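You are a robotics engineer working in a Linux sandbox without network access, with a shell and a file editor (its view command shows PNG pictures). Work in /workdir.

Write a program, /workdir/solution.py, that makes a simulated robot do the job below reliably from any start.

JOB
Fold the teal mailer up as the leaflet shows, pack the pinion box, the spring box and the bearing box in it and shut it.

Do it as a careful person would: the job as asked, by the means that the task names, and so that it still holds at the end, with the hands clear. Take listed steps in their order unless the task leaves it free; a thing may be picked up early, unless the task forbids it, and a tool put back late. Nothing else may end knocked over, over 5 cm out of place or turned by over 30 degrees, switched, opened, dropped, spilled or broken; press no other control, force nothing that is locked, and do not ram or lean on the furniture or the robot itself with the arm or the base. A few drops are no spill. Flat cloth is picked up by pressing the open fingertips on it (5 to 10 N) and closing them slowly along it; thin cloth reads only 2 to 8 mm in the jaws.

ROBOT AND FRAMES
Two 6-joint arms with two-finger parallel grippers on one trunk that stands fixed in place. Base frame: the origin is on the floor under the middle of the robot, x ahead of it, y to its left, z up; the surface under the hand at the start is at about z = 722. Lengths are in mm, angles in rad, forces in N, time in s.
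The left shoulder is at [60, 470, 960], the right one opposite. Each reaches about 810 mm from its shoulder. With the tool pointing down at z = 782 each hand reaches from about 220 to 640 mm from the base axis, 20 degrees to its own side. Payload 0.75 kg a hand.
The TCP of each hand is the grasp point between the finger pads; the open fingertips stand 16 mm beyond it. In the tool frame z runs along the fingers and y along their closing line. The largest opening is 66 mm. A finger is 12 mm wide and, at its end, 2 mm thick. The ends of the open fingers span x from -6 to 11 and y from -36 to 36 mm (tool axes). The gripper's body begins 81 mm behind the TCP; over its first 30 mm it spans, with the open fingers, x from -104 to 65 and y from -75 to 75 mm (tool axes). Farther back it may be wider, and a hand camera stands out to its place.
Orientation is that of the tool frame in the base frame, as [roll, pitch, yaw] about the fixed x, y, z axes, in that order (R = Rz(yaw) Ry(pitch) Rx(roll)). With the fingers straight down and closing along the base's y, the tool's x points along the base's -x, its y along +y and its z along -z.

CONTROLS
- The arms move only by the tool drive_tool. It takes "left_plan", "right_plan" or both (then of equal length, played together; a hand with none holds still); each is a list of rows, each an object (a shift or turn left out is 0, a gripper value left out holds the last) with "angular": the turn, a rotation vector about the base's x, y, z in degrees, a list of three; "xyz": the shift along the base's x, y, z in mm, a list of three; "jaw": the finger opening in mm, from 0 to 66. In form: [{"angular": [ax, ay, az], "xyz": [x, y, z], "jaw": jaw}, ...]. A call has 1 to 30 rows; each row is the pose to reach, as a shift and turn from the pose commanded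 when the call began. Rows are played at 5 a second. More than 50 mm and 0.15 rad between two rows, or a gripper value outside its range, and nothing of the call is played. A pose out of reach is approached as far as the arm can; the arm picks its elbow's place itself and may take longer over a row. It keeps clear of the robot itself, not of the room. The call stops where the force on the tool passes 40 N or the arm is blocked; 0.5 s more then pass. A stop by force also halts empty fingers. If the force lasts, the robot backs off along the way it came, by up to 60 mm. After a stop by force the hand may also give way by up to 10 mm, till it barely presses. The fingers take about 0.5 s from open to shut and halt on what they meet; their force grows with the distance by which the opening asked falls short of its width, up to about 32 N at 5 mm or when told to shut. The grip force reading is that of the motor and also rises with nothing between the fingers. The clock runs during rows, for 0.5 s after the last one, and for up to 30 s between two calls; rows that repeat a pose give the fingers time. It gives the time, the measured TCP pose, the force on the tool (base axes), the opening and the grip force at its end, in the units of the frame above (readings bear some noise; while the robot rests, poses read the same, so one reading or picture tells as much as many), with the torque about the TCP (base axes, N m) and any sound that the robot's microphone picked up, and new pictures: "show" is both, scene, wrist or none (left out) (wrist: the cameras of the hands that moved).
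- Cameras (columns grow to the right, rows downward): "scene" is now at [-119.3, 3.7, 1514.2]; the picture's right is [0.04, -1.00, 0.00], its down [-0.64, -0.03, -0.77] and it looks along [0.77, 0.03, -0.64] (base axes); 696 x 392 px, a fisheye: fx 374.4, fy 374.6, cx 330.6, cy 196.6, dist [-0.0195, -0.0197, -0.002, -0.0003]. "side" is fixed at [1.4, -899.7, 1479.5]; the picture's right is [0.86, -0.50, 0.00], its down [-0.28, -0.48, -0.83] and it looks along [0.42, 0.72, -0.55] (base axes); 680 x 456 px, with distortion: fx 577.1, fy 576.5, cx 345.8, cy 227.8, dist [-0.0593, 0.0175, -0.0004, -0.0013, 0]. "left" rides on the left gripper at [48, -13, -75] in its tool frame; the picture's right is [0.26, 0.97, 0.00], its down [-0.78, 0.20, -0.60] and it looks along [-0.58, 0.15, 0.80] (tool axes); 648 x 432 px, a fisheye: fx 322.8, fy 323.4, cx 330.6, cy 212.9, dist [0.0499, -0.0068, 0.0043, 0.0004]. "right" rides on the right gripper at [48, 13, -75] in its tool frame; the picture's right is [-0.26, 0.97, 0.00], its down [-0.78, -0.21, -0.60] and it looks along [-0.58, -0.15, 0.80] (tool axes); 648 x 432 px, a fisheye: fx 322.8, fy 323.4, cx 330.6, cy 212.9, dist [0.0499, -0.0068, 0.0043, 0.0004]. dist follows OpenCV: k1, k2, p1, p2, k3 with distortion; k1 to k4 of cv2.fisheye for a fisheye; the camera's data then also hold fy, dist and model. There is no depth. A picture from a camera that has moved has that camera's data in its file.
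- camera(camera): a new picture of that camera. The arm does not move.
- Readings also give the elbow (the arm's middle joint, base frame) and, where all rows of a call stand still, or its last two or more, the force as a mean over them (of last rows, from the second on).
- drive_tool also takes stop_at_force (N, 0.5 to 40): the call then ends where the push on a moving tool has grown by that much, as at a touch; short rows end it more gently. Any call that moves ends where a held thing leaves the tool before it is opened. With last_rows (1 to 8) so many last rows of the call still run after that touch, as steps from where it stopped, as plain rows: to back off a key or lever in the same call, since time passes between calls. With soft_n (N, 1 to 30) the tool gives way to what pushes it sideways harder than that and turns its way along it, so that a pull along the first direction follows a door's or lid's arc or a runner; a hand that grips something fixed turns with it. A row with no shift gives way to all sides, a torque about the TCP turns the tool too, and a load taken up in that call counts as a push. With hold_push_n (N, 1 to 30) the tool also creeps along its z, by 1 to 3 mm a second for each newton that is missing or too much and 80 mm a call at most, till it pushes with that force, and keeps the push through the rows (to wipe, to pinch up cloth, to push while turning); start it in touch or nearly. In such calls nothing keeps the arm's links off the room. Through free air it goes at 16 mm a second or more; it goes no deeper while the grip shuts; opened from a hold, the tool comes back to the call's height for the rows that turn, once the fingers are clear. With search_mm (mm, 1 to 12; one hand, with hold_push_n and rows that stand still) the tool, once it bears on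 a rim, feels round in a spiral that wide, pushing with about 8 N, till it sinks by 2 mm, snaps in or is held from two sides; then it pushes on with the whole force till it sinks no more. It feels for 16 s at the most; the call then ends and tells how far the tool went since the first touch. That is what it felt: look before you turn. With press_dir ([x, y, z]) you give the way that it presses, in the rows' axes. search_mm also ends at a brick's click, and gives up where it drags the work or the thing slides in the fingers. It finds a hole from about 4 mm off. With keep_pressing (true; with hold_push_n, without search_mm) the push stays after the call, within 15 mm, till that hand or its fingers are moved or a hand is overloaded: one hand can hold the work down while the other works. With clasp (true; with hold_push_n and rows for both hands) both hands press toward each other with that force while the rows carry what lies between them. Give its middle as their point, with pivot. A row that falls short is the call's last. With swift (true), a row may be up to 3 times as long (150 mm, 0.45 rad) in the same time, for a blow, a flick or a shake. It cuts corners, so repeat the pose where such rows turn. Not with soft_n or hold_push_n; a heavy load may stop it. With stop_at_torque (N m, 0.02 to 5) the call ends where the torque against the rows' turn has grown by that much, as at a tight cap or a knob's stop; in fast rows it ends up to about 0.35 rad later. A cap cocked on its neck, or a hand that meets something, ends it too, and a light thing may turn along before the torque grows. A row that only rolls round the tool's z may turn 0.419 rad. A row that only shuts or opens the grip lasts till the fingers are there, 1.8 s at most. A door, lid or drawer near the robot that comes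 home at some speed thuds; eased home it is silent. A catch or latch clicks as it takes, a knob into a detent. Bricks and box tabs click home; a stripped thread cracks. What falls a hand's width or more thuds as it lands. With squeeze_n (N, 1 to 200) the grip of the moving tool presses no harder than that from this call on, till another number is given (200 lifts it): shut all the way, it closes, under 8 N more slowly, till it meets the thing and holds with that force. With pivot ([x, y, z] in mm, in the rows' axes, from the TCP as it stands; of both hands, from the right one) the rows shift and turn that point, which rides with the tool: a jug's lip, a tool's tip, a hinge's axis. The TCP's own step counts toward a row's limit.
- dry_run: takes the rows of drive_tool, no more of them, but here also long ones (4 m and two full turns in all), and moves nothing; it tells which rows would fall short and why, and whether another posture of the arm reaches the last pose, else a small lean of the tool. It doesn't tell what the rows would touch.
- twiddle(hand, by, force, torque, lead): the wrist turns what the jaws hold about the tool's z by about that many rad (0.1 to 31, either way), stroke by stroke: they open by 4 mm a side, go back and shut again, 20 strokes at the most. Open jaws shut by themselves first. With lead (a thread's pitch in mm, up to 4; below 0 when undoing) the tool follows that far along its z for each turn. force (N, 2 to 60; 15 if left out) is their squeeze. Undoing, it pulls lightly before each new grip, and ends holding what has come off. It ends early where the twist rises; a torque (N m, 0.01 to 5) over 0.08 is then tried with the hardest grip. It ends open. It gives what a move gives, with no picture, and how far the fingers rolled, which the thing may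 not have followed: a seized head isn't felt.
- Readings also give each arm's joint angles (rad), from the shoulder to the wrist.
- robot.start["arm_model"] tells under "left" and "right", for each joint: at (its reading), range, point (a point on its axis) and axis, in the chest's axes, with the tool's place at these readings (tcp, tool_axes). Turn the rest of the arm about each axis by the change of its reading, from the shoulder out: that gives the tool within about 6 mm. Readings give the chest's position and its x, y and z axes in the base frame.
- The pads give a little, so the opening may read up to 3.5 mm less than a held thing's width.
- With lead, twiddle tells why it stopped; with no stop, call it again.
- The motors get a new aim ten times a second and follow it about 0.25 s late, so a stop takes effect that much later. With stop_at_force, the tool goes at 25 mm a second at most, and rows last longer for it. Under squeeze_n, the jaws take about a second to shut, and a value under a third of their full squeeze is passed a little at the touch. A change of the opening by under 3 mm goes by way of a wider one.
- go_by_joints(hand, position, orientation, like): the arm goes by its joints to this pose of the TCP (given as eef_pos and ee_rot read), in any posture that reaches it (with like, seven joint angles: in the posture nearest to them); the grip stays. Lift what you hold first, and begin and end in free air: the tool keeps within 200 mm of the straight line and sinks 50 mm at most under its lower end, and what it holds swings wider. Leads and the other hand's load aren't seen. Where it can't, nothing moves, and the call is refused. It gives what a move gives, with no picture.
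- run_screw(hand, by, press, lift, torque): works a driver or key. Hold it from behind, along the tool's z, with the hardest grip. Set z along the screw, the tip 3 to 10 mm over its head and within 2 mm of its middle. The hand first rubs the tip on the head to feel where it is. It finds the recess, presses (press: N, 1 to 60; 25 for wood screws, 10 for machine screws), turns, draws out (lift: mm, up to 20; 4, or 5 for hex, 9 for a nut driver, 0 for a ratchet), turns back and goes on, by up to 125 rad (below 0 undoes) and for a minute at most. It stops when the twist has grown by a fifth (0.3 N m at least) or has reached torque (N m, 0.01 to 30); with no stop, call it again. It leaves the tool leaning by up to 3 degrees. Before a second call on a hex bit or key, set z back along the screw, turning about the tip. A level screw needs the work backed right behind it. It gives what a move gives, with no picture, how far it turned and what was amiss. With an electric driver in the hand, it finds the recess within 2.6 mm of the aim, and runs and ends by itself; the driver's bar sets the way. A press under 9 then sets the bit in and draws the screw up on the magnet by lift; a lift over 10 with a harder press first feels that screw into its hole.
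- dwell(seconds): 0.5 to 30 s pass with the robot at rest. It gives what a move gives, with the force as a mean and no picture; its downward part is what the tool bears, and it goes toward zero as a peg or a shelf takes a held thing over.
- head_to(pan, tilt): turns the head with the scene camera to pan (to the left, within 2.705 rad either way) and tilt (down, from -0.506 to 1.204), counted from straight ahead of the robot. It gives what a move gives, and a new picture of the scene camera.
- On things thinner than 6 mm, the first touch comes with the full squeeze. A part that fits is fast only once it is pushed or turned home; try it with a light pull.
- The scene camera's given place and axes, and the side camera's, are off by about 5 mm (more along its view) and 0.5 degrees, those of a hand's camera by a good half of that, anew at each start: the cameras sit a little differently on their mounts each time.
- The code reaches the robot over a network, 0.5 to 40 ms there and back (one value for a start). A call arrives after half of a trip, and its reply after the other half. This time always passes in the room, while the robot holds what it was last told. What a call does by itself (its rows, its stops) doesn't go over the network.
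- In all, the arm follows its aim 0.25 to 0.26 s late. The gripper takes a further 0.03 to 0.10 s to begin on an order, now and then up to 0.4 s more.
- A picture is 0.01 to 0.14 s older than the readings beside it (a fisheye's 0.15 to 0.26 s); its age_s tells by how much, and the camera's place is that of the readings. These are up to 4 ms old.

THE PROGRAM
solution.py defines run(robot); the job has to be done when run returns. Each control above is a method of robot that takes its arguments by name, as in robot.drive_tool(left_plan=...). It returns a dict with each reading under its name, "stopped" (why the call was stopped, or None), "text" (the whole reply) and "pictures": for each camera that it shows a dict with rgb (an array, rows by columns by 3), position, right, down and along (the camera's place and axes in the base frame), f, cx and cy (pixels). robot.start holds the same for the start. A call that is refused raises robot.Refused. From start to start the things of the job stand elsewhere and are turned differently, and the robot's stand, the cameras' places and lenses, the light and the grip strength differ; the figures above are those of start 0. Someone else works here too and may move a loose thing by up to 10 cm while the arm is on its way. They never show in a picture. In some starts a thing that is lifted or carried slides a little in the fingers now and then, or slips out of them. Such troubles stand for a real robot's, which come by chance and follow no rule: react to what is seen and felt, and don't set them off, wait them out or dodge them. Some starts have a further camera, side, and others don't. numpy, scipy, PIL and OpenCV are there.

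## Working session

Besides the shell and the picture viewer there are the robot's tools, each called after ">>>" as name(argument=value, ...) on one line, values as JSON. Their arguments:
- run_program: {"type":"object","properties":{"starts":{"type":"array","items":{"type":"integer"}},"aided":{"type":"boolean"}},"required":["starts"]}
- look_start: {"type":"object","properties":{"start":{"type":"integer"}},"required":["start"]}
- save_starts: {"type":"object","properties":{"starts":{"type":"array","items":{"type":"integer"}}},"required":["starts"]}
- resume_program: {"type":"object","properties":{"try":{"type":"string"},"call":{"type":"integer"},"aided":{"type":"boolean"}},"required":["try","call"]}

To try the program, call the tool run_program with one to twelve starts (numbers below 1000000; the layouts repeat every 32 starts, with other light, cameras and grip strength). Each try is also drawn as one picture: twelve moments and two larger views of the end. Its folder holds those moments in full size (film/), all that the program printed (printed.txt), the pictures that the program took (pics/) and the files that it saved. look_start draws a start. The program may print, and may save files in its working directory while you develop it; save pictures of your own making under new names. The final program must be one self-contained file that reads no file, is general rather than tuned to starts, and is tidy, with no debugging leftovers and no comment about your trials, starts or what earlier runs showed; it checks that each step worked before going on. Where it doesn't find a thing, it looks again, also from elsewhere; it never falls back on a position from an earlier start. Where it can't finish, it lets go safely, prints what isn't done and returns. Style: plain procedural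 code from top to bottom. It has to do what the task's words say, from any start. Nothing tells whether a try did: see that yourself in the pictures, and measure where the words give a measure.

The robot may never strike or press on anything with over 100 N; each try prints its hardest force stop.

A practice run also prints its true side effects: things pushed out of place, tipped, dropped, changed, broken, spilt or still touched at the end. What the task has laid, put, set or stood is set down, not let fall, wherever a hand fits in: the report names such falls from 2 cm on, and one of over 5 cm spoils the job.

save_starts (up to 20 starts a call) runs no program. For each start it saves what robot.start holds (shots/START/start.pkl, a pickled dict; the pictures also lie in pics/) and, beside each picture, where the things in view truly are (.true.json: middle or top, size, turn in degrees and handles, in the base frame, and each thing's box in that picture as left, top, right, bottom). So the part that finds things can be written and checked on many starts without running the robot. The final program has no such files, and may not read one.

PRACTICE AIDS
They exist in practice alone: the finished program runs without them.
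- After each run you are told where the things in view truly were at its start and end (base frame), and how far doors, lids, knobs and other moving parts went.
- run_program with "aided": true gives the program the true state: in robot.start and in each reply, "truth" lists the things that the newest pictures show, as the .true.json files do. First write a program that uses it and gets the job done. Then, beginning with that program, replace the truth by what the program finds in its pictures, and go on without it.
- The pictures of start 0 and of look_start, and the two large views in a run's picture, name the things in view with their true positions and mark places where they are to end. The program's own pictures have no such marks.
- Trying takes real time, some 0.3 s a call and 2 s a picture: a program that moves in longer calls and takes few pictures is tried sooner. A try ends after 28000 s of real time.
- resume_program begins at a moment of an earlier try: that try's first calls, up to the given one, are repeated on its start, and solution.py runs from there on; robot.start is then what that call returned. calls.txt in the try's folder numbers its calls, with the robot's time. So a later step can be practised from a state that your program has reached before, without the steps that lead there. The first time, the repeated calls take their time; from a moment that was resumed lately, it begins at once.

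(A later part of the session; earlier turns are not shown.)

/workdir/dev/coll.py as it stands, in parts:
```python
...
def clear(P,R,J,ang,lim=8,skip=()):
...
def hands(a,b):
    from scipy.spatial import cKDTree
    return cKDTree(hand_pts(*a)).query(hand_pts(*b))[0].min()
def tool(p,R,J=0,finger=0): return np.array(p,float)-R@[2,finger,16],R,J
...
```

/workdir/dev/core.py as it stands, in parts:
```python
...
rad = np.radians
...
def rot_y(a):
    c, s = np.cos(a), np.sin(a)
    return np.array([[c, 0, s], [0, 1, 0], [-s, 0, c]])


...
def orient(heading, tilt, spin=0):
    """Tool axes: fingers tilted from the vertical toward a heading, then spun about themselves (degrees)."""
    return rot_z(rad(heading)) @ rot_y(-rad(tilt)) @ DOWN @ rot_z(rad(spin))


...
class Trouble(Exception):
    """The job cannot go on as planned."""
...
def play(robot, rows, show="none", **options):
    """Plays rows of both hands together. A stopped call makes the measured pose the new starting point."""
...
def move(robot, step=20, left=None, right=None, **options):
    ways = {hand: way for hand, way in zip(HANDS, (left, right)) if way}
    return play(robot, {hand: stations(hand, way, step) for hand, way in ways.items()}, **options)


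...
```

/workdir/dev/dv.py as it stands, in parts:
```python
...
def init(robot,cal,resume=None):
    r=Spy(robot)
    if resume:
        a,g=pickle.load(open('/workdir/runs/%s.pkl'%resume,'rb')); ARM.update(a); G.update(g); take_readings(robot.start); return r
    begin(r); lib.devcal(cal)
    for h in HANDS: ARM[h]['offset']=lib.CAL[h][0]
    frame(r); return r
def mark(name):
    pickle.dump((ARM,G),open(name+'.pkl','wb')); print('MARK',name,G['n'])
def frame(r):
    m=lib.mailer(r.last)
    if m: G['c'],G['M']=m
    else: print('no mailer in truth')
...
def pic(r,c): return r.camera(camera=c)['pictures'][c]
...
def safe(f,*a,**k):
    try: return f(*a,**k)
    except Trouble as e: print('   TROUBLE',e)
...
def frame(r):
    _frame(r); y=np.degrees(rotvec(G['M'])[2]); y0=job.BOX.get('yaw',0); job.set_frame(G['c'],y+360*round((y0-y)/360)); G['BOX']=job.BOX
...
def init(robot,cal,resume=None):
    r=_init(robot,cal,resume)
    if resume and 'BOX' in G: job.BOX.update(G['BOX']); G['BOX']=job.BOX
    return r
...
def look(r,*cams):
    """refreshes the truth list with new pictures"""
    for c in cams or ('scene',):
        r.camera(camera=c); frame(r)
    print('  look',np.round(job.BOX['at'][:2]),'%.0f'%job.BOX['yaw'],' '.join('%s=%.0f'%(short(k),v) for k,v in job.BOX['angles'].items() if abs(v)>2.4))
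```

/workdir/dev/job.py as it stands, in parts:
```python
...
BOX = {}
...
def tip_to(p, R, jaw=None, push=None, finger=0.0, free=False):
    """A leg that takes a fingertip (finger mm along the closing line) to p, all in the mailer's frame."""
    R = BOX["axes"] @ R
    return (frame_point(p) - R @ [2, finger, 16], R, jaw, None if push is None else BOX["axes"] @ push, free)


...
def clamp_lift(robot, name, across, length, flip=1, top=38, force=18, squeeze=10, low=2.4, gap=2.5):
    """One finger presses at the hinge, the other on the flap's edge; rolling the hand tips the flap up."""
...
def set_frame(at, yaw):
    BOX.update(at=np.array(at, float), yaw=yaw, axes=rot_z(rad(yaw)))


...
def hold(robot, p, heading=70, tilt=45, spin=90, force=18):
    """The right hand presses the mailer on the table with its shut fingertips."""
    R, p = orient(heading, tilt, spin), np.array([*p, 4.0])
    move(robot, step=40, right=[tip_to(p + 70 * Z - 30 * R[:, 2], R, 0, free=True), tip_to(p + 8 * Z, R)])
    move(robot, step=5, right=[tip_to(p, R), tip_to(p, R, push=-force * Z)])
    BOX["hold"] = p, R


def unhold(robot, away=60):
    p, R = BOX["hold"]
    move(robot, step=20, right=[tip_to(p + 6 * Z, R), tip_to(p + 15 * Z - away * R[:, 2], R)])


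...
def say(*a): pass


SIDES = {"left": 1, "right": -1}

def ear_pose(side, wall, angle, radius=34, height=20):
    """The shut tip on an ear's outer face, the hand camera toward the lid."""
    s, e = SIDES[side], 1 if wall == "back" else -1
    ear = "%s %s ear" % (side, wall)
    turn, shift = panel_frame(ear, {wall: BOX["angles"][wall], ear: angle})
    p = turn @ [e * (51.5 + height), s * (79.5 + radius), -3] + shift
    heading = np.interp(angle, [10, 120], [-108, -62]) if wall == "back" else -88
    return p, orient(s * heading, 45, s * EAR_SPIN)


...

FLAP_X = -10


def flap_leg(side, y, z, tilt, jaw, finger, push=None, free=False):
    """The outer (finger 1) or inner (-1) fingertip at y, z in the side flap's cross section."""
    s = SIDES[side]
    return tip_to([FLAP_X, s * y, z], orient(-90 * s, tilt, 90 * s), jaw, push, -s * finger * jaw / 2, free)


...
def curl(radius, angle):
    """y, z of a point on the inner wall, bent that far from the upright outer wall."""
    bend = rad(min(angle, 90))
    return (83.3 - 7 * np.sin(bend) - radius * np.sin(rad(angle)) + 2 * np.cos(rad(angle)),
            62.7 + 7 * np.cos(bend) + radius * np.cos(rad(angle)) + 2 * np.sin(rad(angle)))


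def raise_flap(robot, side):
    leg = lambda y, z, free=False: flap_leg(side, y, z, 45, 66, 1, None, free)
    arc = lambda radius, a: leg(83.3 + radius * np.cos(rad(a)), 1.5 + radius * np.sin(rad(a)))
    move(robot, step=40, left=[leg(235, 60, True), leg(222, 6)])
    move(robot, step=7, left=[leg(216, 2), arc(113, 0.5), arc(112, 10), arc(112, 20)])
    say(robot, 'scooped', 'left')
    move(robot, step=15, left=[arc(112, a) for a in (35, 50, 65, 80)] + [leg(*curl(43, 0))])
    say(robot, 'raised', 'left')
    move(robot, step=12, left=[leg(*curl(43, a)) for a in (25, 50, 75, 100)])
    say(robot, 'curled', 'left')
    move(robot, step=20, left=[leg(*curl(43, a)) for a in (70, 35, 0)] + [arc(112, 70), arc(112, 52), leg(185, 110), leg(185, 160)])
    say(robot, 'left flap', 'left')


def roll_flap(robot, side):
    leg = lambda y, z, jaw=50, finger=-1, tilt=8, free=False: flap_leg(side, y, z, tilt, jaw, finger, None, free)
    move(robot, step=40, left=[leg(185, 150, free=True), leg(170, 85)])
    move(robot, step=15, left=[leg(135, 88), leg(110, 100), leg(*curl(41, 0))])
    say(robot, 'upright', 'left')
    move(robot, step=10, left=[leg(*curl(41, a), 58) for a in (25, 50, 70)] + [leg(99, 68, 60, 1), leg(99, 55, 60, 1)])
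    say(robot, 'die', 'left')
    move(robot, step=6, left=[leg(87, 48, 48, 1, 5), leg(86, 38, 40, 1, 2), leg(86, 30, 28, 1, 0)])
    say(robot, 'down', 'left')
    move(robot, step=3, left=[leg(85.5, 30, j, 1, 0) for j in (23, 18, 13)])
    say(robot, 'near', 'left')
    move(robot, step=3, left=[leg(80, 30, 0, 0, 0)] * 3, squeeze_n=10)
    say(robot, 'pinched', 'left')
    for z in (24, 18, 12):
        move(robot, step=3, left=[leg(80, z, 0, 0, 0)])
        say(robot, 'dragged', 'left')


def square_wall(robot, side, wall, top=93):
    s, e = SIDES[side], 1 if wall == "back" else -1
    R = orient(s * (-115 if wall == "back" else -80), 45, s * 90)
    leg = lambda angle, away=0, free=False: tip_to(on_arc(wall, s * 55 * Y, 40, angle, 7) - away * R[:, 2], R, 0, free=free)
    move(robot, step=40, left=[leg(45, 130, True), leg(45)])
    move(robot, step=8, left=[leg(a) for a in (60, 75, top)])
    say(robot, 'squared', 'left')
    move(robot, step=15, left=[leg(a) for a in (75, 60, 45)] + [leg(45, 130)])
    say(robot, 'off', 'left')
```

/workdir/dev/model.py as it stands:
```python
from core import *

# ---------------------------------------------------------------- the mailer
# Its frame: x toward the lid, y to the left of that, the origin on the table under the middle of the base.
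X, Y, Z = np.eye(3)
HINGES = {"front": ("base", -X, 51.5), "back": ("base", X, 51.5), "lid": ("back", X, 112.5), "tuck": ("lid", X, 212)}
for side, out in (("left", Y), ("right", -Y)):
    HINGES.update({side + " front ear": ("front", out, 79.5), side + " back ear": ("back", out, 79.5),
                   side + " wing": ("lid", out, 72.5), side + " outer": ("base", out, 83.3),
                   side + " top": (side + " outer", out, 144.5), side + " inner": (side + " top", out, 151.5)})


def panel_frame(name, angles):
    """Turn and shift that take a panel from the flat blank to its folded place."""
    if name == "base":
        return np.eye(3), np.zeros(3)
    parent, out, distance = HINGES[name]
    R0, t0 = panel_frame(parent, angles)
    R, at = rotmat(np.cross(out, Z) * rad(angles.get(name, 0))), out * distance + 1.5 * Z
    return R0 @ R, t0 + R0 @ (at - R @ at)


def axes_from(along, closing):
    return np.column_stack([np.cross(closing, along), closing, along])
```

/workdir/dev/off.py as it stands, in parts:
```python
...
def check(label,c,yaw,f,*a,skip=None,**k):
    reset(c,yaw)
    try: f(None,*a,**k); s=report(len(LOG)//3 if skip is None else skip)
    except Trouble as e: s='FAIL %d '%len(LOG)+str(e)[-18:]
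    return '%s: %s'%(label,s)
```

>>> resume_program(try="032_start7", call=23, aided=true)

```text
start 7: the program ran to its end; ended at 121 s after 39 calls; force stops 0; side effects: mailer is still touched; picture: runs/037_start7/film.png
truly, at the start (base frame, mm): teal mailer middle [361.0, 133.0, 723.0], turned -87.0 degrees; pinion box middle [329.0, -163.0, 734.0], turned -90.0 degrees; teal mailer inside top [365.0, 134.0, 725.0], turned -87.0 degrees; spring box middle [409.0, -164.0, 734.0], turned -90.0 degrees; bearing box middle [487.0, -165.0, 734.0], turned -90.0 degrees; order tray middle [409.0, -164.0, 728.0], turned -90.0 degrees; teal mailer right inner wall middle [372.0, -47.0, 723.0], turned to -0.0 degrees (shut 90.0, open 0.0); green club t-shirt middle [417.0, -344.0, 748.0], its own corners (two of the hem, then the upper outer ends) [[523.0, -395.0, 724.0], [429.0, -300.0, 724.0], [426.0, -331.0, 728.0], [461.0, -433.0, 723.0]], the middle of its top edge [351.0, -328.0, 726.0], 22% lying open; teal mailer right wall top middle [370.0, -14.0, 723.0], turned to -0.0 degrees (shut 90.0, open 0.0); teal mailer right outer wall middle [368.0, 20.0, 723.0], turned to -0.0 degrees (shut 90.0, open 0.0); teal mailer front wall middle [280.0, 129.0, 723.0], turned to 0.0 degrees (shut 90.0, open 0.0); teal mailer right back ear middle [448.0, 36.0, 723.0], turned to 0.0 degrees (shut 90.0, open 0.0); teal mailer right front ear middle [287.0, 27.0, 723.0], turned to -0.0 degrees (shut 90.0, open 0.0); teal mailer left front ear middle [275.0, 231.0, 723.0], turned to -0.0 degrees (shut 90.0, open 0.0); teal mailer back wall middle [443.0, 138.0, 723.0], turned to -0.0 degrees (shut 90.0, open 0.0); teal mailer left outer wall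 middle [355.0, 247.0, 723.0], turned to -0.0 degrees (shut 90.0, open 0.0)
truly, at the end (base frame, mm): teal mailer middle [374.0, 131.0, 723.0], turned -94.0 degrees; pinion box middle [329.0, -163.0, 734.0], turned -90.0 degrees; teal mailer inside top [378.0, 130.0, 725.0], turned -94.0 degrees; spring box middle [409.0, -164.0, 734.0], turned -90.0 degrees; bearing box middle [487.0, -165.0, 734.0], turned -90.0 degrees; teal mailer right back ear middle [434.0, 27.0, 750.0], turned to -31.5 degrees (shut 90.0, open 0.0); teal mailer right outer wall middle [366.0, 17.0, 724.0], turned to 0.1 degrees (shut 90.0, open 0.0); teal mailer back wall middle [430.0, 127.0, 754.0], turned to 81.4 degrees (shut 90.0, open 0.0); teal mailer right wall top middle [364.0, -17.0, 724.0], turned to 0.6 degrees (shut 90.0, open 0.0); teal mailer front wall middle [323.0, 134.0, 754.0], turned to 90.6 degrees (shut 90.0, open 0.0); teal mailer right front ear middle [303.0, 37.0, 753.0], turned to -36.3 degrees (shut 90.0, open 0.0); teal mailer right lid wing middle [443.0, 33.0, 832.0], turned to -20.5 degrees (shut 90.0, open 0.0); teal mailer lid middle [441.0, 126.0, 833.0], turned to 0.5 degrees (shut 90.0, open 0.0); teal mailer right inner wall middle [362.0, -50.0, 724.0], turned to -0.0 degrees (shut 90.0, open 0.0); teal mailer tuck flap middle [451.0, 125.0, 909.0], turned to 1.0 degrees (shut 90.0, open 0.0); teal mailer left front ear middle [316.0, 233.0, 753.0], turned to -36.3 degrees (shut 90.0, open 0.0)
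truly, parts that move: teal mailer right inner wall turns from 90 (shut) to 0 (open) degrees: -0 at the start, -0 to -0 on the way, -0 at the end; teal mailer right wall top turns from 90 (shut) to 0 (open) degrees: -0 at the start, -0 to 0.6 on the way, 0.6 at the end; teal mailer right outer wall turns from 90 (shut) to 0 (open) degrees: -0 at the start, -0 to 1.6 on the way, 0.1 at the end; teal mailer front wall turns from 90 (shut) to 0 (open) degrees: 0 at the start, 0 to 159.9 on the way, 90.6 at the end; teal mailer right back ear turns from 90 (shut) to 0 (open) degrees: 0 at the start, -65.3 to 0.4 on the way, -31.5 at the end; teal mailer right front ear turns from 90 (shut) to 0 (open) degrees: -0 at the start, -73.6 to 1.5 on the way, -36.3 at the end; teal mailer left front ear turns from 90 (shut) to 0 (open) degrees: -0 at the start, -73.6 to -0 on the way, -36.3 at the end; teal mailer back wall turns from 90 (shut) to 0 (open) degrees: -0 at the start, -0 to 157.3 on the way, 81.4 at the end
up [-12.7  41.5 135.5] F [3 0 4] j0 lid=11 BW=114 box(3,-2,-2) tilt[1]
over [26.6 26.7 41.4] F [ 7 -1 -2] j0 BW=135 RLW=-8 lid=-4 box(3,-1,-2) 
crease 10 140 [25.3 28.4 39.8] F [ 8 -1  7] j0 BW=136 RLW=-9 RBE=-2 lid=-5 box(2,-1,-1) 
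crease 16 140 [20.2 30.8 33.6] F [8 0 7] j0 BW=137 RLW=-7 LBE=-5 RBE=-5 lid=-3 box(-5,2,4) 
crease 21 141 [18.6 32.2 31.1] F [10 -1  9] j0 BW=139 RLW=-11 LBE=-10 RBE=-9 lid=-4 box(-7,3,4) 
crease 25 145 [17.3 33.  28.4] F [11 -2 14] j0 BW=143 RLW=-16 LBE=-18 RBE=-16 lid=-6 box(-7,3,5) 
crease 28 152 [14.3 32.8 23.8] F [10  1 26] j0 BW=150 RLW=-32 LBE=-38 RBE=-37 lid=-7 box(-8,4,5) 
crease 30 159 [12.  32.5 18.9] F [11  0 27] j0 BW=157 RLW=-45 LBE=-59 RBE=-65 lid=-6 box(-8,4,5) 
back [137.6 109.6 180. ] F [-10   1   0] j0 RBE=-32 BW=90 RLW=-20 box(-10,5,6) 
  look [323. 133.] 10 LBE=15 back=89 RBE=-32 RW=-20
MARK b 38
tuck held [ 49.4  33.3 193.5] F [0 0 4] j2 RLW=-20 RBE=-32 BW=90 box(0,0,0) 
moved [ 51.   34.2 238.1] F [-1 -2 -5] j66 RBE=-32 RLW=-20 BW=87 box(-5,1,0) 
MARK c 42
rolled [-75.5  30.8  21.5] F [-6  2 20] j60 FW=39 BW=82 LBE=-29 RBE=-32 box(0,0,0) 
front [-78.9  30.1  64.6] F [ 6 -6 -5] j66 FW=14 BW=82 RBE=-32 RLW=-20 box(3,-1,0) 
MARK d 50
  look [373. 130.] -3 LBE=15 front=14 back=82 RBE=-32 RW=-20
up [-28.6  23.9  58.5] F [ 2 -4 -3] j49 FW=92 RBE=-32 BW=82 RLW=-20 box(0,0,0) 
crease 10 143 [-2.8 23.8 40.5] F [-2  1 10] j25 FW=142 RBE=-32 BW=81 RFE=-14 LFE=-14 RLW=-20 LBE=-29 box(1,0,-1) 
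crease 16 147 [-0.6 23.8 37.8] F [-6  3 15] j24 FW=146 RBE=-32 BW=81 RFE=-25 LFE=-25 LBE=-29 RLW=-20 box(1,0,-1) 
crease 21 153 [ 1.9 23.8 32.8] F [-5  2 16] j24 FW=152 RBE=-32 BW=81 RFE=-48 LFE=-48 LBE=-29 RLW=-20 box(1,0,-1) 
crease 25 161 [ 4.7 23.9 27. ] F [-2  0 15] j24 FW=160 RBE=-32 BW=81 RFE=-74 LFE=-74 LBE=-29 RLW=-20 box(1,0,-1) 
back [-40.6  26.4 129. ] F [-1  1 -5] j58 RBE=-32 BW=81 FW=91 RFE=-36 RLW=-20 LFE=-36 box(1,1,-1) 
  look [374. 131.] -4 LBE=15 RFE=-36 front=91 back=81 RBE=-32 RW=-20 LFE=-36
MARK e 62
```

```bash
cd /workdir; python3 - <<'EOF'
s=open('dev/job.py').read()
i=s.index('def ear_pose'); j=s.index('FLAP_X =')
s=s[:i]+'''def ear_pose(side, wall, angle, height=18):
    """The shut tip on an ear's outer face, the hand camera on that wall's side."""
    s, e = SIDES[side], 1 if wall == "back" else -1
    ear = "%s %s ear" % (side, wall)
    turn, shift = panel_frame(ear, {wall: 88, ear: max(angle, 0)})
    p = turn @ [e * (51.5 + height), s * (79.5 + 34), -3] + shift + min(angle, 0) * np.array([-e, s * 0.15, 0])
    heading = np.interp(angle, [10, 120], [-105, -60]) if wall == "back" else -80
    return p, orient(s * heading, np.interp(angle, [10, 120], [45, 50]), s * e * 90)


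def fold_ear(robot, side, wall):
    def leg(angle, away=0, free=False):
        p, R = ear_pose(side, wall, angle)
        return tip_to(p - away * R[:, 2], R, 0, free=free)

    move(robot, step=40, left=[leg(-50, 70, True), leg(-50)])
    move(robot, step=12, left=[leg(a) for a in range(0, 121, 20)])
    say(robot, 'ear 120', 'left')
    move(robot, step=8, left=[leg(a) for a in (135, 146, 146)])
    say(robot, 'ear over', 'left')
    move(robot, step=15, left=[leg(a) for a in (130, 105, 80, 55)] + [leg(55, 90)])
    say(robot, 'ear done', 'left')


'''+s[j:]
s=s.replace('''def flap_leg(side, y, z, tilt, jaw, finger, push=None, free=False):''','''def flap_leg(side, y, z, tilt, jaw, finger, push=None, free=False, lean=0):''')
s=s.replace('''orient(-90 * s, tilt, 90 * s), jaw, push, -s * finger''','''rot_y(-rad(lean)) @ orient(-90 * s, tilt, 90 * s), jaw, push, -s * finger''')
s=s.replace('''flap_leg(side, y, z, tilt, jaw, finger, None, free)
    move(robot, step=40, left=[leg(185, 150''','''flap_leg(side, y, z, tilt, jaw, finger, None, free, LEAN)
    move(robot, step=40, left=[leg(185, 150''')
s=s.replace("FLAP_X = -10","FLAP_X, LEAN = -8, 22")
s=s.replace("leg = lambda y, z, free=False: flap_leg(side, y, z, 45, 66, 1, None, free)","leg = lambda y, z, free=False: flap_leg(side, y, z, 45, 66, 1, None, free, np.interp(z, [30, 90], [0, 20]))")
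open('dev/job.py','w').write(s)
EOF
cat > /tmp/t.py <<'EOF'
import sys; sys.path.insert(0,'/workdir/dev')
from off import *; from coll import *; import job
from job import *
set_frame([0,0,0],0)
for wall in ('front','back'):
    for a in (-50,0,40,80,120,146):
        p,R=ear_pose('left',wall,a); A=dict(front=90,back=90,lid=2); A['left %s ear'%wall]=max(a,-42); A['left inner']=16
        if wall=='back': A['left front ear']=78
        print(wall,a,p,fmt(clear(*tool(p,R),A,5,('left %s ear'%wall,))), fmt(clear(*tool(p,R),A,5)) if a<0 else '')
A=dict(front=90,back=90,lid=2)
for a in (0,25,50,75,100):
    l=flap_leg('left',*curl(43,a),45,66,1,lean=20); print('curl',a,fmt(clear(l[0],l[1],66,A,8)))
for y,z,j,f,t in ((*curl(41,0),50,-1,8),(*curl(41,50),58,-1,8),(99,55,60,1,8),(86,38,40,1,2),(80,22,10,0,0)):
    l=flap_leg('left',y,z,t,j,f,lean=22); print('roll',y,z,fmt(clear(l[0],l[1],j,A,8)),hands((l[0],l[1],j),tool([5,-45,4],orient(80,45,90))))
print(fmt(clear(*tool([5,-45,4],orient(80,45,90)),{'front':90,'back':90,'right back ear':-35,'right front ear':-35,'right wing':-20},10,('base',))))
BOX['angles']=A
for side,yaw in (('left',-3),('left',5),('right',175),('right',183)):
    for c in ((380,110),(380,210)):
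      print(side,yaw,c,[check(w,c,yaw,fold_ear,side,w) for w in ('front','back')],check('raise',c,yaw,raise_flap,side,skip=20),check('roll',c,yaw,roll_flap,side,skip=30))
EOF
python3 /tmp/t.py
```

```text
front -50 [-106.6  106.    19.3]  
front 0 [-56.6 113.5  19.3]  
front 40 [-33.7 108.4  20.1]  
front 80 [-19.4  89.8  20.6]  
front 120 [-20.5  66.4  20.6]  
front 146 [-29.4  53.8  20.3] fin-/front=-5 fin+/front=-1 
back -50 [106.6 106.   19.3]  
back 0 [ 56.6 113.5  19.3] rail/left wing=3 
back 40 [ 33.7 108.4  20.1] rail/left wing=-1 
back 80 [19.4 89.8 20.6]  
back 120 [20.5 66.4 20.6] fin-/left front ear=-9 fin+/left front ear=-2 
back 146 [29.4 53.8 20.3] fin-/left front ear=-13 cam/left wing=0 
curl 0 
curl 25 
curl 50 
curl 75 
curl 100 
roll 85.3 110.7  129.73583810699674
roll 47.81544194966214 95.08589415119185  90.16487691287902
roll 99 55  74.99246115792494
roll 86 38  51.3518364012773
roll 80 22 fin+/front=-1 fin-/left front ear=1 fin-/front=2 fin+/left front ear=4 60.632983163290085
cam/right front ear=-1 d405/right wing=3
left -3 (380, 110) ['front: lim0.44 q5 0.71 tab23 deck22 dq0.21', 'back: lim0.32 q5 0.62 tab23 deck59 dq0.20'] raise: lim0.64 q5 0.50 tab39 deck47 dq0.12 roll: lim0.30 q5 0.20 tab73 deck26 dq0.12
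left -3 (380, 210) ['front: lim0.45 q5 0.78 tab23 deck22 dq0.22', 'back: lim0.35 q5 0.75 tab23 deck59 dq0.18'] raise: lim0.62 q5 0.67 tab39 deck47 dq0.10 roll: FAIL 30 h [374. 373. 821.]
left 5 (380, 110) ['front: lim0.33 q5 0.36 tab23 deck-8 dq0.19', 'back: lim0.38 q5 0.63 tab23 deck41 dq0.20'] raise: lim0.55 q5 0.40 tab39 deck31 dq0.14 roll: lim0.65 q5 0.23 tab73 deck16 dq0.26
left 5 (380, 210) ['front: lim0.29 q5 0.77 tab23 deck-8 dq0.29', 'back: lim0.43 q5 0.77 tab23 deck41 dq0.19'] raise: lim0.53 q5 0.58 tab39 deck31 dq0.11 roll: FAIL 0 h [347. 420. 883.]
right 175 (380, 110) ['front: lim0.33 q5 0.95 tab23 deck131 dq0.06', 'back: lim0.42 q5 0.70 tab23 deck18 dq0.21'] raise: lim0.61 q5 0.88 tab45 deck168 dq0.14 roll: lim0.36 q5 1.28 tab73 deck191 dq0.02
right 175 (380, 210) ['front: lim0.36 q5 1.04 tab23 deck131 dq0.07', 'back: lim0.43 q5 0.78 tab23 deck18 dq0.23'] raise: lim0.59 q5 0.97 tab39 deck168 dq0.13 roll: lim0.49 q5 1.16 tab73 deck191 dq0.02
right 183 (380, 110) ['front: lim0.42 q5 0.85 tab23 deck107 dq0.07', 'back: lim0.30 q5 0.70 tab23 deck-10 dq0.18'] raise: lim0.67 q5 0.77 tab45 deck135 dq0.16 roll: lim0.41 q5 1.21 tab73 deck182 dq0.01
right 183 (380, 210) ['front: lim0.44 q5 0.95 tab23 deck107 dq0.07', 'back: lim0.27 q5 0.77 tab23 deck-10 dq0.29'] raise: lim0.65 q5 0.88 tab39 deck135 dq0.15 roll: lim0.53 q5 1.11 tab73 deck182 dq0.02
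```

```bash
cd /workdir; python3 - <<'EOF'
s=open('dev/job.py').read()
s=s.replace('''np.interp(angle, [10, 120], [-105, -60]) if wall == "back" else -80''','''np.interp(angle, [10, 120], [-102, -62] if wall == "back" else [-85, -95])''')
s=s.replace('''        return tip_to(p - away * R[:, 2], R, 0, free=free)

    move(robot, step=40, left=[leg(-50, 70, True)''','''        return tip_to(p + away * np.array([0, SIDES[side] * 0.6, 0.8]), R, 0, free=free)

    move(robot, step=40, left=[leg(-50, 70, True)''')
s=s.replace("FLAP_X, LEAN = -8, 22","FLAP_X, LEAN = -12, 12")
s=s.replace('''push=None, free=False, lean=0):''','''push=None, free=False, lean=0, swing=0):''')
s=s.replace('''orient(-90 * s, tilt, 90 * s), jaw, push, -s * finger''','''orient((swing - 90) * s, tilt, 90 * s), jaw, push, -s * finger''')
s=s.replace("finger, None, free, LEAN)","finger, None, free, LEAN, np.interp(y, [100, 185], [0, 25]))")
s=s.replace("np.interp(z, [30, 90], [0, 20]))","np.interp(z, [30, 90], [0, 15]))")
open('dev/job.py','w').write(s)
EOF
sed -i 's/lean=22/lean=12/; s/lean=20/lean=15/; s/if wall==.back.: A\[.left front ear.\]=78/if wall=="front": A["left back ear"]=78/; s/(380,110),(380,210)/(390,110),(390,210)/' /tmp/t.py; python3 /tmp/t.py
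cat > solution.py <<'EOF'
import sys; sys.path.insert(0,'/workdir/dev')
from dv import *
from job import *
from dv import say
def run(robot):
    r=init(robot,7,'037_start7/e'); h='left'
    move(r,step=40,left=[tip_to([-60,180,200],orient(0,0,90))])
    clamp_lift(r,'left inner',[-35,0,0],59.5,1); look(r,'side'); mark('a')
    move(r,step=40,left=[tip_to([-20,220,200],orient(0,0,90))])
    fold_ear(r,'left','back'); frame(r)
    move(r,step=40,left=[tip_to([-20,220,200],orient(-90,30,90))])
    fold_ear(r,'left','front'); look(r,'side','scene'); mark('b')
    move(r,step=40,left=[tip_to([-20,220,200],orient(-90,30,-90))])
    raise_flap(r,'left'); look(r,'side'); mark('c')
    safe(roll_flap,r,'left'); mark('d')
    look(r,'side','left')
EOF
```

```text
front -50 [-106.6  106.    19.3]  
front 0 [-56.6 113.5  19.3]  
front 40 [-33.7 108.4  20.1]  
front 80 [-19.4  89.8  20.6]  
front 120 [-20.5  66.4  20.6] fin-/left back ear=3 fin+/left back ear=3 
front 146 [-29.4  53.8  20.3] d405/left wing=-6 fin-/front=4 
back -50 [106.6 106.   19.3]  
back 0 [ 56.6 113.5  19.3] rail/left wing=2 
back 40 [ 33.7 108.4  20.1] rail/left wing=-1 
back 80 [19.4 89.8 20.6]  
back 120 [20.5 66.4 20.6]  
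back 146 [29.4 53.8 20.3] cam/left wing=-1 
curl 0 
curl 25 
curl 50 
curl 75 
curl 100 
roll 85.3 110.7  130.051422321293
roll 47.81544194966214 95.08589415119185 cam/tuck=7 90.39322724732925
roll 99 55  74.42830007515767
roll 86 38  51.183254069940745
roll 80 22 fin+/front=6 fin-/front=7 fin-/left front ear=7 60.19685218797845
cam/right front ear=-1 d405/right wing=3
left -3 (390, 110) ['front: lim0.53 q5 0.73 tab23 deck47 dq0.19', 'back: lim0.32 q5 0.62 tab23 deck71 dq0.17'] raise: lim0.63 q5 0.55 tab39 deck60 dq0.10 roll: lim0.49 q5 0.40 tab98 deck54 dq0.06
left -3 (390, 210) ['front: lim0.54 q5 0.79 tab23 deck47 dq0.20', 'back: lim0.35 q5 0.74 tab23 deck71 dq0.16'] raise: lim0.62 q5 0.71 tab39 deck60 dq0.10 roll: lim0.06 q5 0.34 tab98 deck54 dq0.12
left 5 (390, 110) ['front: lim0.43 q5 0.68 tab23 deck15 dq0.21', 'back: lim0.41 q5 0.62 tab23 deck53 dq0.18'] raise: lim0.62 q5 0.43 tab39 deck38 dq0.12 roll: lim0.67 q5 0.47 tab98 deck43 dq0.06
left 5 (390, 210) ['front: lim0.39 q5 0.77 tab23 deck15 dq0.25', 'back: lim0.43 q5 0.75 tab23 deck53 dq0.17'] raise: lim0.60 q5 0.61 tab39 deck38 dq0.11 roll: lim0.35 q5 0.31 tab98 deck33 dq0.13
right 175 (390, 110) ['front: lim0.34 q5 0.80 tab23 deck120 dq0.10', 'back: lim0.41 q5 0.71 tab23 deck42 dq0.21'] raise: lim0.59 q5 0.87 tab45 deck180 dq0.12 roll: lim0.44 q5 1.08 tab98 deck187 dq0.03
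right 175 (390, 210) ['front: lim0.37 q5 0.90 tab23 deck120 dq0.09', 'back: lim0.46 q5 0.78 tab23 deck42 dq0.21'] raise: lim0.57 q5 0.96 tab39 deck180 dq0.11 roll: lim0.57 q5 0.96 tab98 deck187 dq0.03
right 183 (390, 110) ['front: lim0.42 q5 0.72 tab23 deck93 dq0.12', 'back: lim0.45 q5 0.69 tab23 deck13 dq0.22'] raise: lim0.64 q5 0.75 tab39 deck149 dq0.14 roll: lim0.48 q5 1.03 tab98 deck177 dq0.02
right 183 (390, 210) ['front: lim0.45 q5 0.83 tab23 deck93 dq0.11', 'back: lim0.37 q5 0.76 tab23 deck12 dq0.27'] raise: lim0.63 q5 0.86 tab39 deck149 dq0.12 roll: lim0.60 q5 0.92 tab98 deck177 dq0.03
```

>>> resume_program(try="037_start7", call=62, aided=true)

```text
start 7: the program ran to its end; ended at 216 s after 39 calls; force stops 0; side effects: mailer is still touched; mailer left side is still touched; mailer left inner is still touched; picture: runs/038_start7/film.png
truly, at the start (base frame, mm): teal mailer middle [361.0, 133.0, 723.0], turned -87.0 degrees; pinion box middle [329.0, -163.0, 734.0], turned -90.0 degrees; teal mailer inside top [365.0, 134.0, 725.0], turned -87.0 degrees; spring box middle [409.0, -164.0, 734.0], turned -90.0 degrees; bearing box middle [487.0, -165.0, 734.0], turned -90.0 degrees; order tray middle [409.0, -164.0, 728.0], turned -90.0 degrees; teal mailer right inner wall middle [372.0, -47.0, 723.0], turned to -0.0 degrees (shut 90.0, open 0.0); green club t-shirt middle [417.0, -344.0, 748.0], its own corners (two of the hem, then the upper outer ends) [[523.0, -395.0, 724.0], [429.0, -300.0, 724.0], [426.0, -331.0, 728.0], [461.0, -433.0, 723.0]], the middle of its top edge [351.0, -328.0, 726.0], 22% lying open; teal mailer right wall top middle [370.0, -14.0, 723.0], turned to -0.0 degrees (shut 90.0, open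 0.0); teal mailer right outer wall middle [368.0, 20.0, 723.0], turned to -0.0 degrees (shut 90.0, open 0.0); teal mailer front wall middle [280.0, 129.0, 723.0], turned to 0.0 degrees (shut 90.0, open 0.0); teal mailer right back ear middle [448.0, 36.0, 723.0], turned to 0.0 degrees (shut 90.0, open 0.0); teal mailer right front ear middle [287.0, 27.0, 723.0], turned to -0.0 degrees (shut 90.0, open 0.0); teal mailer left front ear middle [275.0, 231.0, 723.0], turned to -0.0 degrees (shut 90.0, open 0.0); teal mailer back wall middle [443.0, 138.0, 723.0], turned to -0.0 degrees (shut 90.0, open 0.0); teal mailer left outer wall middle [355.0, 247.0, 723.0], turned to -0.0 degrees (shut 90.0, open 0.0)
truly, at the end (base frame, mm): teal mailer middle [374.0, 131.0, 723.0], turned -94.0 degrees; pinion box middle [329.0, -163.0, 734.0], turned -90.0 degrees; teal mailer inside top [378.0, 131.0, 725.0], turned -94.0 degrees; spring box middle [409.0, -164.0, 734.0], turned -90.0 degrees; bearing box middle [487.0, -165.0, 734.0], turned -90.0 degrees; teal mailer left inner wall middle [379.0, 204.0, 758.0], turned to 107.7 degrees (shut 90.0, open 0.0); teal mailer left wall top middle [379.0, 212.0, 786.0], turned to 63.3 degrees (shut 90.0, open 0.0); teal mailer left outer wall middle [379.0, 215.0, 754.0], turned to 89.5 degrees (shut 90.0, open 0.0); teal mailer left front ear middle [345.0, 214.0, 756.0], turned to 89.4 degrees (shut 90.0, open 0.0); teal mailer left back ear middle [414.0, 209.0, 756.0], turned to 89.3 degrees (shut 90.0, open 0.0); teal mailer right back ear middle [436.0, 28.0, 750.0], turned to -31.4 degrees (shut 90.0, open 0.0); teal mailer right outer wall middle [366.0, 18.0, 724.0], turned to 0.2 degrees (shut 90.0, open 0.0); teal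 mailer back wall middle [431.0, 128.0, 754.0], turned to 78.8 degrees (shut 90.0, open 0.0); teal mailer front wall middle [317.0, 135.0, 753.0], turned to 80.2 degrees (shut 90.0, open 0.0); teal mailer right wall top middle [364.0, -16.0, 724.0], turned to 0.5 degrees (shut 90.0, open 0.0); teal mailer right front ear middle [298.0, 38.0, 750.0], turned to -36.1 degrees (shut 90.0, open 0.0)
truly, parts that move: teal mailer right inner wall turns from 90 (shut) to 0 (open) degrees: -0 at the start, -0 to -0 on the way, -0 at the end; teal mailer right wall top turns from 90 (shut) to 0 (open) degrees: -0 at the start, -0 to 0.6 on the way, 0.5 at the end; teal mailer right outer wall turns from 90 (shut) to 0 (open) degrees: -0 at the start, -0 to 1.6 on the way, 0.2 at the end; teal mailer front wall turns from 90 (shut) to 0 (open) degrees: 0 at the start, 0 to 159.9 on the way, 80.2 at the end; teal mailer right back ear turns from 90 (shut) to 0 (open) degrees: 0 at the start, -65.3 to 0.4 on the way, -31.4 at the end; teal mailer right front ear turns from 90 (shut) to 0 (open) degrees: -0 at the start, -73.6 to 1.5 on the way, -36.1 at the end; teal mailer left front ear turns from 90 (shut) to 0 (open) degrees: -0 at the start, -73.6 to 140.3 on the way, 89.4 at the end; teal mailer back wall turns from 90 (shut) to 0 (open) degrees: -0 at the start, -0 to 157.3 on the way, 78.8 at the end
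rolled [-38.8 173.7  21.5] F [-5  5 18] j56 LIW=40 RBE=-32 BW=81 LFE=-40 FW=80 RFE=-36 RLW=-20 box(0,0,0) 
  look [374. 131.] -4 LBE=15 RFE=-36 front=80 back=81 RBE=-32 LI=15 RW=-20 LFE=-37
MARK a 71
ear 120 [24.  65.8 26.4] F [ 6  1 -7] j0 LBE=124 RBE=-32 BW=88 LFE=-36 FW=80 RFE=-36 box(0,0,0) 
ear over [30.5 52.4 24.4] F [-6  5  5] j0 LBE=150 RBE=-32 BW=83 LFE=-36 FW=80 RFE=-36 box(0,0,0) 
ear done [ 26.4 153.9  95. ] F [ 5  0 -5] j0 RBE=-32 BW=78 LIW=15 FW=80 RFE=-36 LBE=76 RLW=-20 box(0,0,0) 
ear 120 [-20.7  67.2  23.2] F [-6  3  5] j0 LFE=122 LBE=76 RBE=-32 BW=78 FW=88 RFE=-36 LIW=15 box(0,0,0) 
ear over [-26.1  56.6  23.7] F [ 8  2 -7] j0 LFE=140 RBE=-32 LBE=76 BW=79 FW=79 RFE=-36 RLW=-20 box(0,0,0) 
ear done [-27.4 154.4  95.7] F [ 6 -1 -6] j0 RBE=-32 BW=79 LIW=15 FW=79 RFE=-36 LFE=72 RLW=-20 box(0,0,0) 
  look [374. 131.] -4 LBE=76 RFE=-36 front=79 back=79 RBE=-32 LI=15 RW=-20 LFE=72
MARK b 85
scooped [-13.  165.1  65.4] F [ 7  2 -6] j64 LIW=23 RBE=-32 BW=79 LWT=5 LOW=11 LFE=72 FW=79 RFE=-36 LBE=76 box(0,0,0) 
raised [-18.6  61.7 137.1] F [-6  5  1] j64 RBE=-32 LIW=31 BW=78 LWT=10 FW=79 RFE=-36 LFE=85 RLW=-20 box(0,0,0) 
curled [-16.2   8.4  84.6] F [-7  3  4] j64 LIW=49 RBE=-31 BW=78 LWT=52 FW=79 LFE=90 LOW=90 LBE=90 box(0,0,0) 
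left flap [-21.1 159.4 185.6] F [-1 -1 -6] j64 RBE=-31 BW=78 FW=79 RFE=-36 RLW=-20 LIW=22 LBE=76 box(0,0,0) 
  look [374. 131.] -4 LBE=76 RFE=-36 front=79 back=78 RBE=-31 LI=22 RW=-20 LFE=72
MARK c 92
upright [-12.2 112.7 107.6] F [-6  6  0] j50 LIW=24 RBE=-31 LWT=27 BW=78 LFE=83 LOW=67 FW=79 RFE=-36 box(0,0,0) 
die [-11.8  68.2  62.6] F [ 2 -1  5] j60 LIW=47 LWT=55 LFE=87 LOW=81 RBE=-31 LBE=87 BW=78 FW=79 box(0,0,0) 
down [-10.5  71.7  34.4] F [-5  5  5] j28 LIW=81 LWT=70 LOW=90 LFE=90 LBE=92 RBE=-31 BW=78 FW=80 RFE=-36 box(0,0,0) 
   TROUBLE stopped in row 3 (left hand): the held thing left the tool; the commanded pose is now the measured one
MARK d 99
  look [374. 131.] -4 LBE=89 RFE=-36 front=80 LO=90 LT=63 back=79 RBE=-31 LI=108 RW=-20 LFE=89
```

```bash
cd /workdir; cat > solution.py <<'EOF'
import sys; sys.path.insert(0,'/workdir/dev')
from dv import *
from job import *
from dv import say
def run(robot):
    r=init(robot,7,'037_start7/e'); h='left'
    for i in range(3): r.dwell(seconds=10); say(r,'dwell',h)
    leg=front_leg
    move(r,step=15,left=[leg(75,None,5,70),leg(75),leg(97)]); say(r,'97',h)
    move(r,step=15,left=[leg(70)]); say(r,'rel',h)
    for i in range(2): r.dwell(seconds=10); say(r,'dwell',h)
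    move(r,step=12,left=[leg(a) for a in (95,120,140,150)])
    move(r,step=4,left=[leg(a,[0,0,-18]) for a in (155,165,175)]); say(r,'flat',h)
    move(r,step=4,left=[leg(177,[0,0,-24])]*5); say(r,'flat',h); pic(r,'side')
    move(r,step=12,left=[leg(a) for a in (170,150,130,110,90,75)]); say(r,'rel',h)
    for i in range(4): r.dwell(seconds=10); say(r,'dwell',h)
EOF
```

```text
(no output)
```

>>> resume_program(try="037_start7", call=62, aided=true)

```text
start 7: the program crashed; ended at 180 s after 9 calls; force stops 1, the hardest at 43 N; side effects: mailer is still touched; mailer front is still touched; picture: runs/039_start7/film.png
truly, at the start (base frame, mm): teal mailer middle [361.0, 133.0, 723.0], turned -87.0 degrees; pinion box middle [329.0, -163.0, 734.0], turned -90.0 degrees; teal mailer inside top [365.0, 134.0, 725.0], turned -87.0 degrees; spring box middle [409.0, -164.0, 734.0], turned -90.0 degrees; bearing box middle [487.0, -165.0, 734.0], turned -90.0 degrees; order tray middle [409.0, -164.0, 728.0], turned -90.0 degrees; teal mailer right inner wall middle [372.0, -47.0, 723.0], turned to -0.0 degrees (shut 90.0, open 0.0); green club t-shirt middle [417.0, -344.0, 748.0], its own corners (two of the hem, then the upper outer ends) [[523.0, -395.0, 724.0], [429.0, -300.0, 724.0], [426.0, -331.0, 728.0], [461.0, -433.0, 723.0]], the middle of its top edge [351.0, -328.0, 726.0], 22% lying open; teal mailer right wall top middle [370.0, -14.0, 723.0], turned to -0.0 degrees (shut 90.0, open 0.0); teal mailer right outer wall middle [368.0, 20.0, 723.0], turned to -0.0 degrees (shut 90.0, open 0.0); teal mailer front wall middle [280.0, 129.0, 723.0], turned to 0.0 degrees (shut 90.0, open 0.0); teal mailer right back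 ear middle [448.0, 36.0, 723.0], turned to 0.0 degrees (shut 90.0, open 0.0); teal mailer right front ear middle [287.0, 27.0, 723.0], turned to -0.0 degrees (shut 90.0, open 0.0); teal mailer left front ear middle [275.0, 231.0, 723.0], turned to -0.0 degrees (shut 90.0, open 0.0); teal mailer back wall middle [443.0, 138.0, 723.0], turned to -0.0 degrees (shut 90.0, open 0.0); teal mailer left outer wall middle [355.0, 247.0, 723.0], turned to -0.0 degrees (shut 90.0, open 0.0)
truly, at the end (base frame, mm): teal mailer middle [376.0, 131.0, 723.0], turned -94.0 degrees; pinion box middle [329.0, -163.0, 734.0], turned -90.0 degrees; teal mailer inside top [380.0, 130.0, 725.0], turned -94.0 degrees; spring box middle [409.0, -164.0, 734.0], turned -90.0 degrees; bearing box middle [487.0, -165.0, 734.0], turned -90.0 degrees; teal mailer front wall middle [353.0, 132.0, 734.0], turned to 159.7 degrees (shut 90.0, open 0.0); teal mailer right back ear middle [436.0, 27.0, 750.0], turned to -31.5 degrees (shut 90.0, open 0.0); teal mailer right outer wall middle [368.0, 17.0, 724.0], turned to 0.7 degrees (shut 90.0, open 0.0); teal mailer back wall middle [432.0, 127.0, 754.0], turned to 81.4 degrees (shut 90.0, open 0.0); teal mailer right front ear middle [338.0, 48.0, 754.0], turned to -76.8 degrees (shut 90.0, open 0.0); teal mailer left front ear middle [350.0, 218.0, 754.0], turned to -76.8 degrees (shut 90.0, open 0.0); teal mailer right wall top middle [365.0, -17.0, 724.0], turned to 0.4 degrees (shut 90.0, open 0.0); teal mailer left outer wall middle [384.0, 244.0, 724.0], turned to 0.6 degrees (shut 90.0, open 0.0); teal mailer lid middle [443.0, 126.0, 833.0], turned to 0.5 degrees (shut 90.0, open 0.0); teal mailer left back ear middle [450.0, 225.0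, 750.0], turned to -28.7 degrees (shut 90.0, open 0.0); teal mailer right lid wing middle [444.0, 33.0, 832.0], turned to -20.4 degrees (shut 90.0, open 0.0)
truly, parts that move: teal mailer right inner wall turns from 90 (shut) to 0 (open) degrees: -0 at the start, -0 to -0 on the way, -0 at the end; teal mailer right wall top turns from 90 (shut) to 0 (open) degrees: -0 at the start, -0 to 0.6 on the way, 0.4 at the end; teal mailer right outer wall turns from 90 (shut) to 0 (open) degrees: -0 at the start, -0 to 0.7 on the way, 0.7 at the end; teal mailer front wall turns from 90 (shut) to 0 (open) degrees: 0 at the start, 0 to 159.7 on the way, 159.7 at the end; teal mailer right back ear turns from 90 (shut) to 0 (open) degrees: 0 at the start, -31.5 to 0 on the way, -31.5 at the end; teal mailer right front ear turns from 90 (shut) to 0 (open) degrees: -0 at the start, -76.8 to -0 on the way, -76.8 at the end; teal mailer left front ear turns from 90 (shut) to 0 (open) degrees: -0 at the start, -76.8 to -0 on the way, -76.8 at the end; teal mailer back wall turns from 90 (shut) to 0 (open) degrees: -0 at the start, -0 to 81.4 on the way, 81.4 at the end
dwell [-42.2  24.6 128.8] F [-1  2 -7] j58 RBE=-32 BW=81 FW=91 RFE=-36 RLW=-20 box(0,0,0) 
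dwell [-42.2  24.6 128.8] F [-1  2 -7] j58 RBE=-32 BW=81 FW=90 RFE=-36 RLW=-20 box(0,0,0) 
dwell [-42.2  24.6 128.8] F [-1  2 -7] j58 RBE=-32 BW=81 FW=90 RFE=-36 RLW=-20 box(0,0,0) 
97 [-22.4  25.8  60. ] F [ 2 -2  4] j47 FW=101 RBE=-32 BW=81 LFE=-36 RFE=-36 RLW=-20 box(0,0,0) 
rel [-38.3  25.9  55.4] F [-6  5  2] j60 FW=91 RBE=-32 BW=81 LFE=-36 RFE=-36 RLW=-20 box(0,0,0) 
dwell [-38.3  25.9  55.4] F [-6  5  2] j60 FW=91 RBE=-32 BW=81 LFE=-36 RFE=-36 RLW=-20 box(0,0,0) 
dwell [-38.3  25.9  55.4] F [-6  5  2] j60 FW=90 RBE=-32 BW=81 LFE=-36 RFE=-36 RLW=-20 box(0,0,0) 
Traceback (most recent call last):
  File "solution.py", line 13, in run
    move(r,step=4,left=[leg(a,[0,0,-18]) for a in (155,165,175)]); say(r,'flat',h)
    ~~~~^^^^^^^^^^^^^^^^^^^^^^^^^^^^^^^^^^^^^^^^^^^^^^^^^^^^^^^^^
  File "/workdir/dev/core.py", line 191, in move
    return play(robot, {hand: stations(hand, way, step) for hand, way in ways.items()}, **options)
  File "/workdir/dev/core.py", line 185, in play
    raise Trouble(reply["stopped"] or [l for l in reply["text"].split("\n") if "out of reach" in l][0])
core.Trouble: stopped in row 8 (left hand): the force on the tool passed its limit at 43 N (the readings are from after the stop); the commanded pose is now the measured one
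```

```bash
cd /workdir
python3 - <<'EOF'
s=open('dev/core.py').read()
s=s.replace('''            raise Trouble(reply["stopped"] or''','''            if "left the tool" in str(reply["stopped"]):
                done = first + int(reply["stopped"].split("row ")[1].split()[0])
                rest = {hand: [(a["goal"], a["jaw"], a["push"]) for a in plan[min(done, len(plan) - 1):]]
                        for hand, plan in plans.items()}
                return play(robot, rest, show, **options)
            raise Trouble(reply["stopped"] or''')
open('dev/core.py','w').write(s)
s=open('dev/job.py').read()
i=s.index('def square_wall')
s=s[:i]+'''def square_walls(robot):
    """Nudges the front wall, and the back wall by the tuck, to the upright."""
    R = orient(0, 12, 90)
    leg = lambda x, z, free=False: tip_to([x, 20, z], R, 0, free=free)
    move(robot, step=40, left=[leg(-80, 150, True), leg(-80, 45)])
    move(robot, step=6, left=[leg(-51, 45)])
    say(robot, 'front squared', 'left')
    move(robot, step=30, left=[leg(-75, 45), leg(-75, 180), leg(-40, 250), leg(125, 250), leg(125, 200)])
    move(robot, step=12, left=[leg(25, 200)])
    say(robot, 'back squared', 'left')
    move(robot, step=30, left=[leg(70, 200), leg(70, 250)])
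    say(robot, 'off', 'left')
'''
open('dev/job.py','w').write(s)
EOF
cat > solution.py <<'EOF'
import sys; sys.path.insert(0,'/workdir/dev')
from dv import *
from job import *
from dv import say
def run(robot):
    r=init(robot,7,'038_start7/c'); h='left'
    unhold(r,40); hold(r,(0,-45),85,45,90,20); look(r,'side')
    square_walls(r); look(r,'side'); mark('a')
    safe(roll_flap,r,'left'); look(r,'side','left'); mark('d')
    move(r,step=3,left=[flap_leg('left',80,12,0,0,0,lean=12)]*3,squeeze_n=200); say(r,'hard',h)
    move(r,step=20,left=[flap_leg('left',80,20,0,40,0,lean=12)]*2+[flap_leg('left',80,100,0,40,0,lean=12)],squeeze_n=200); look(r,'side','scene','left'); mark('e')
EOF
```

```text
(no output)
```

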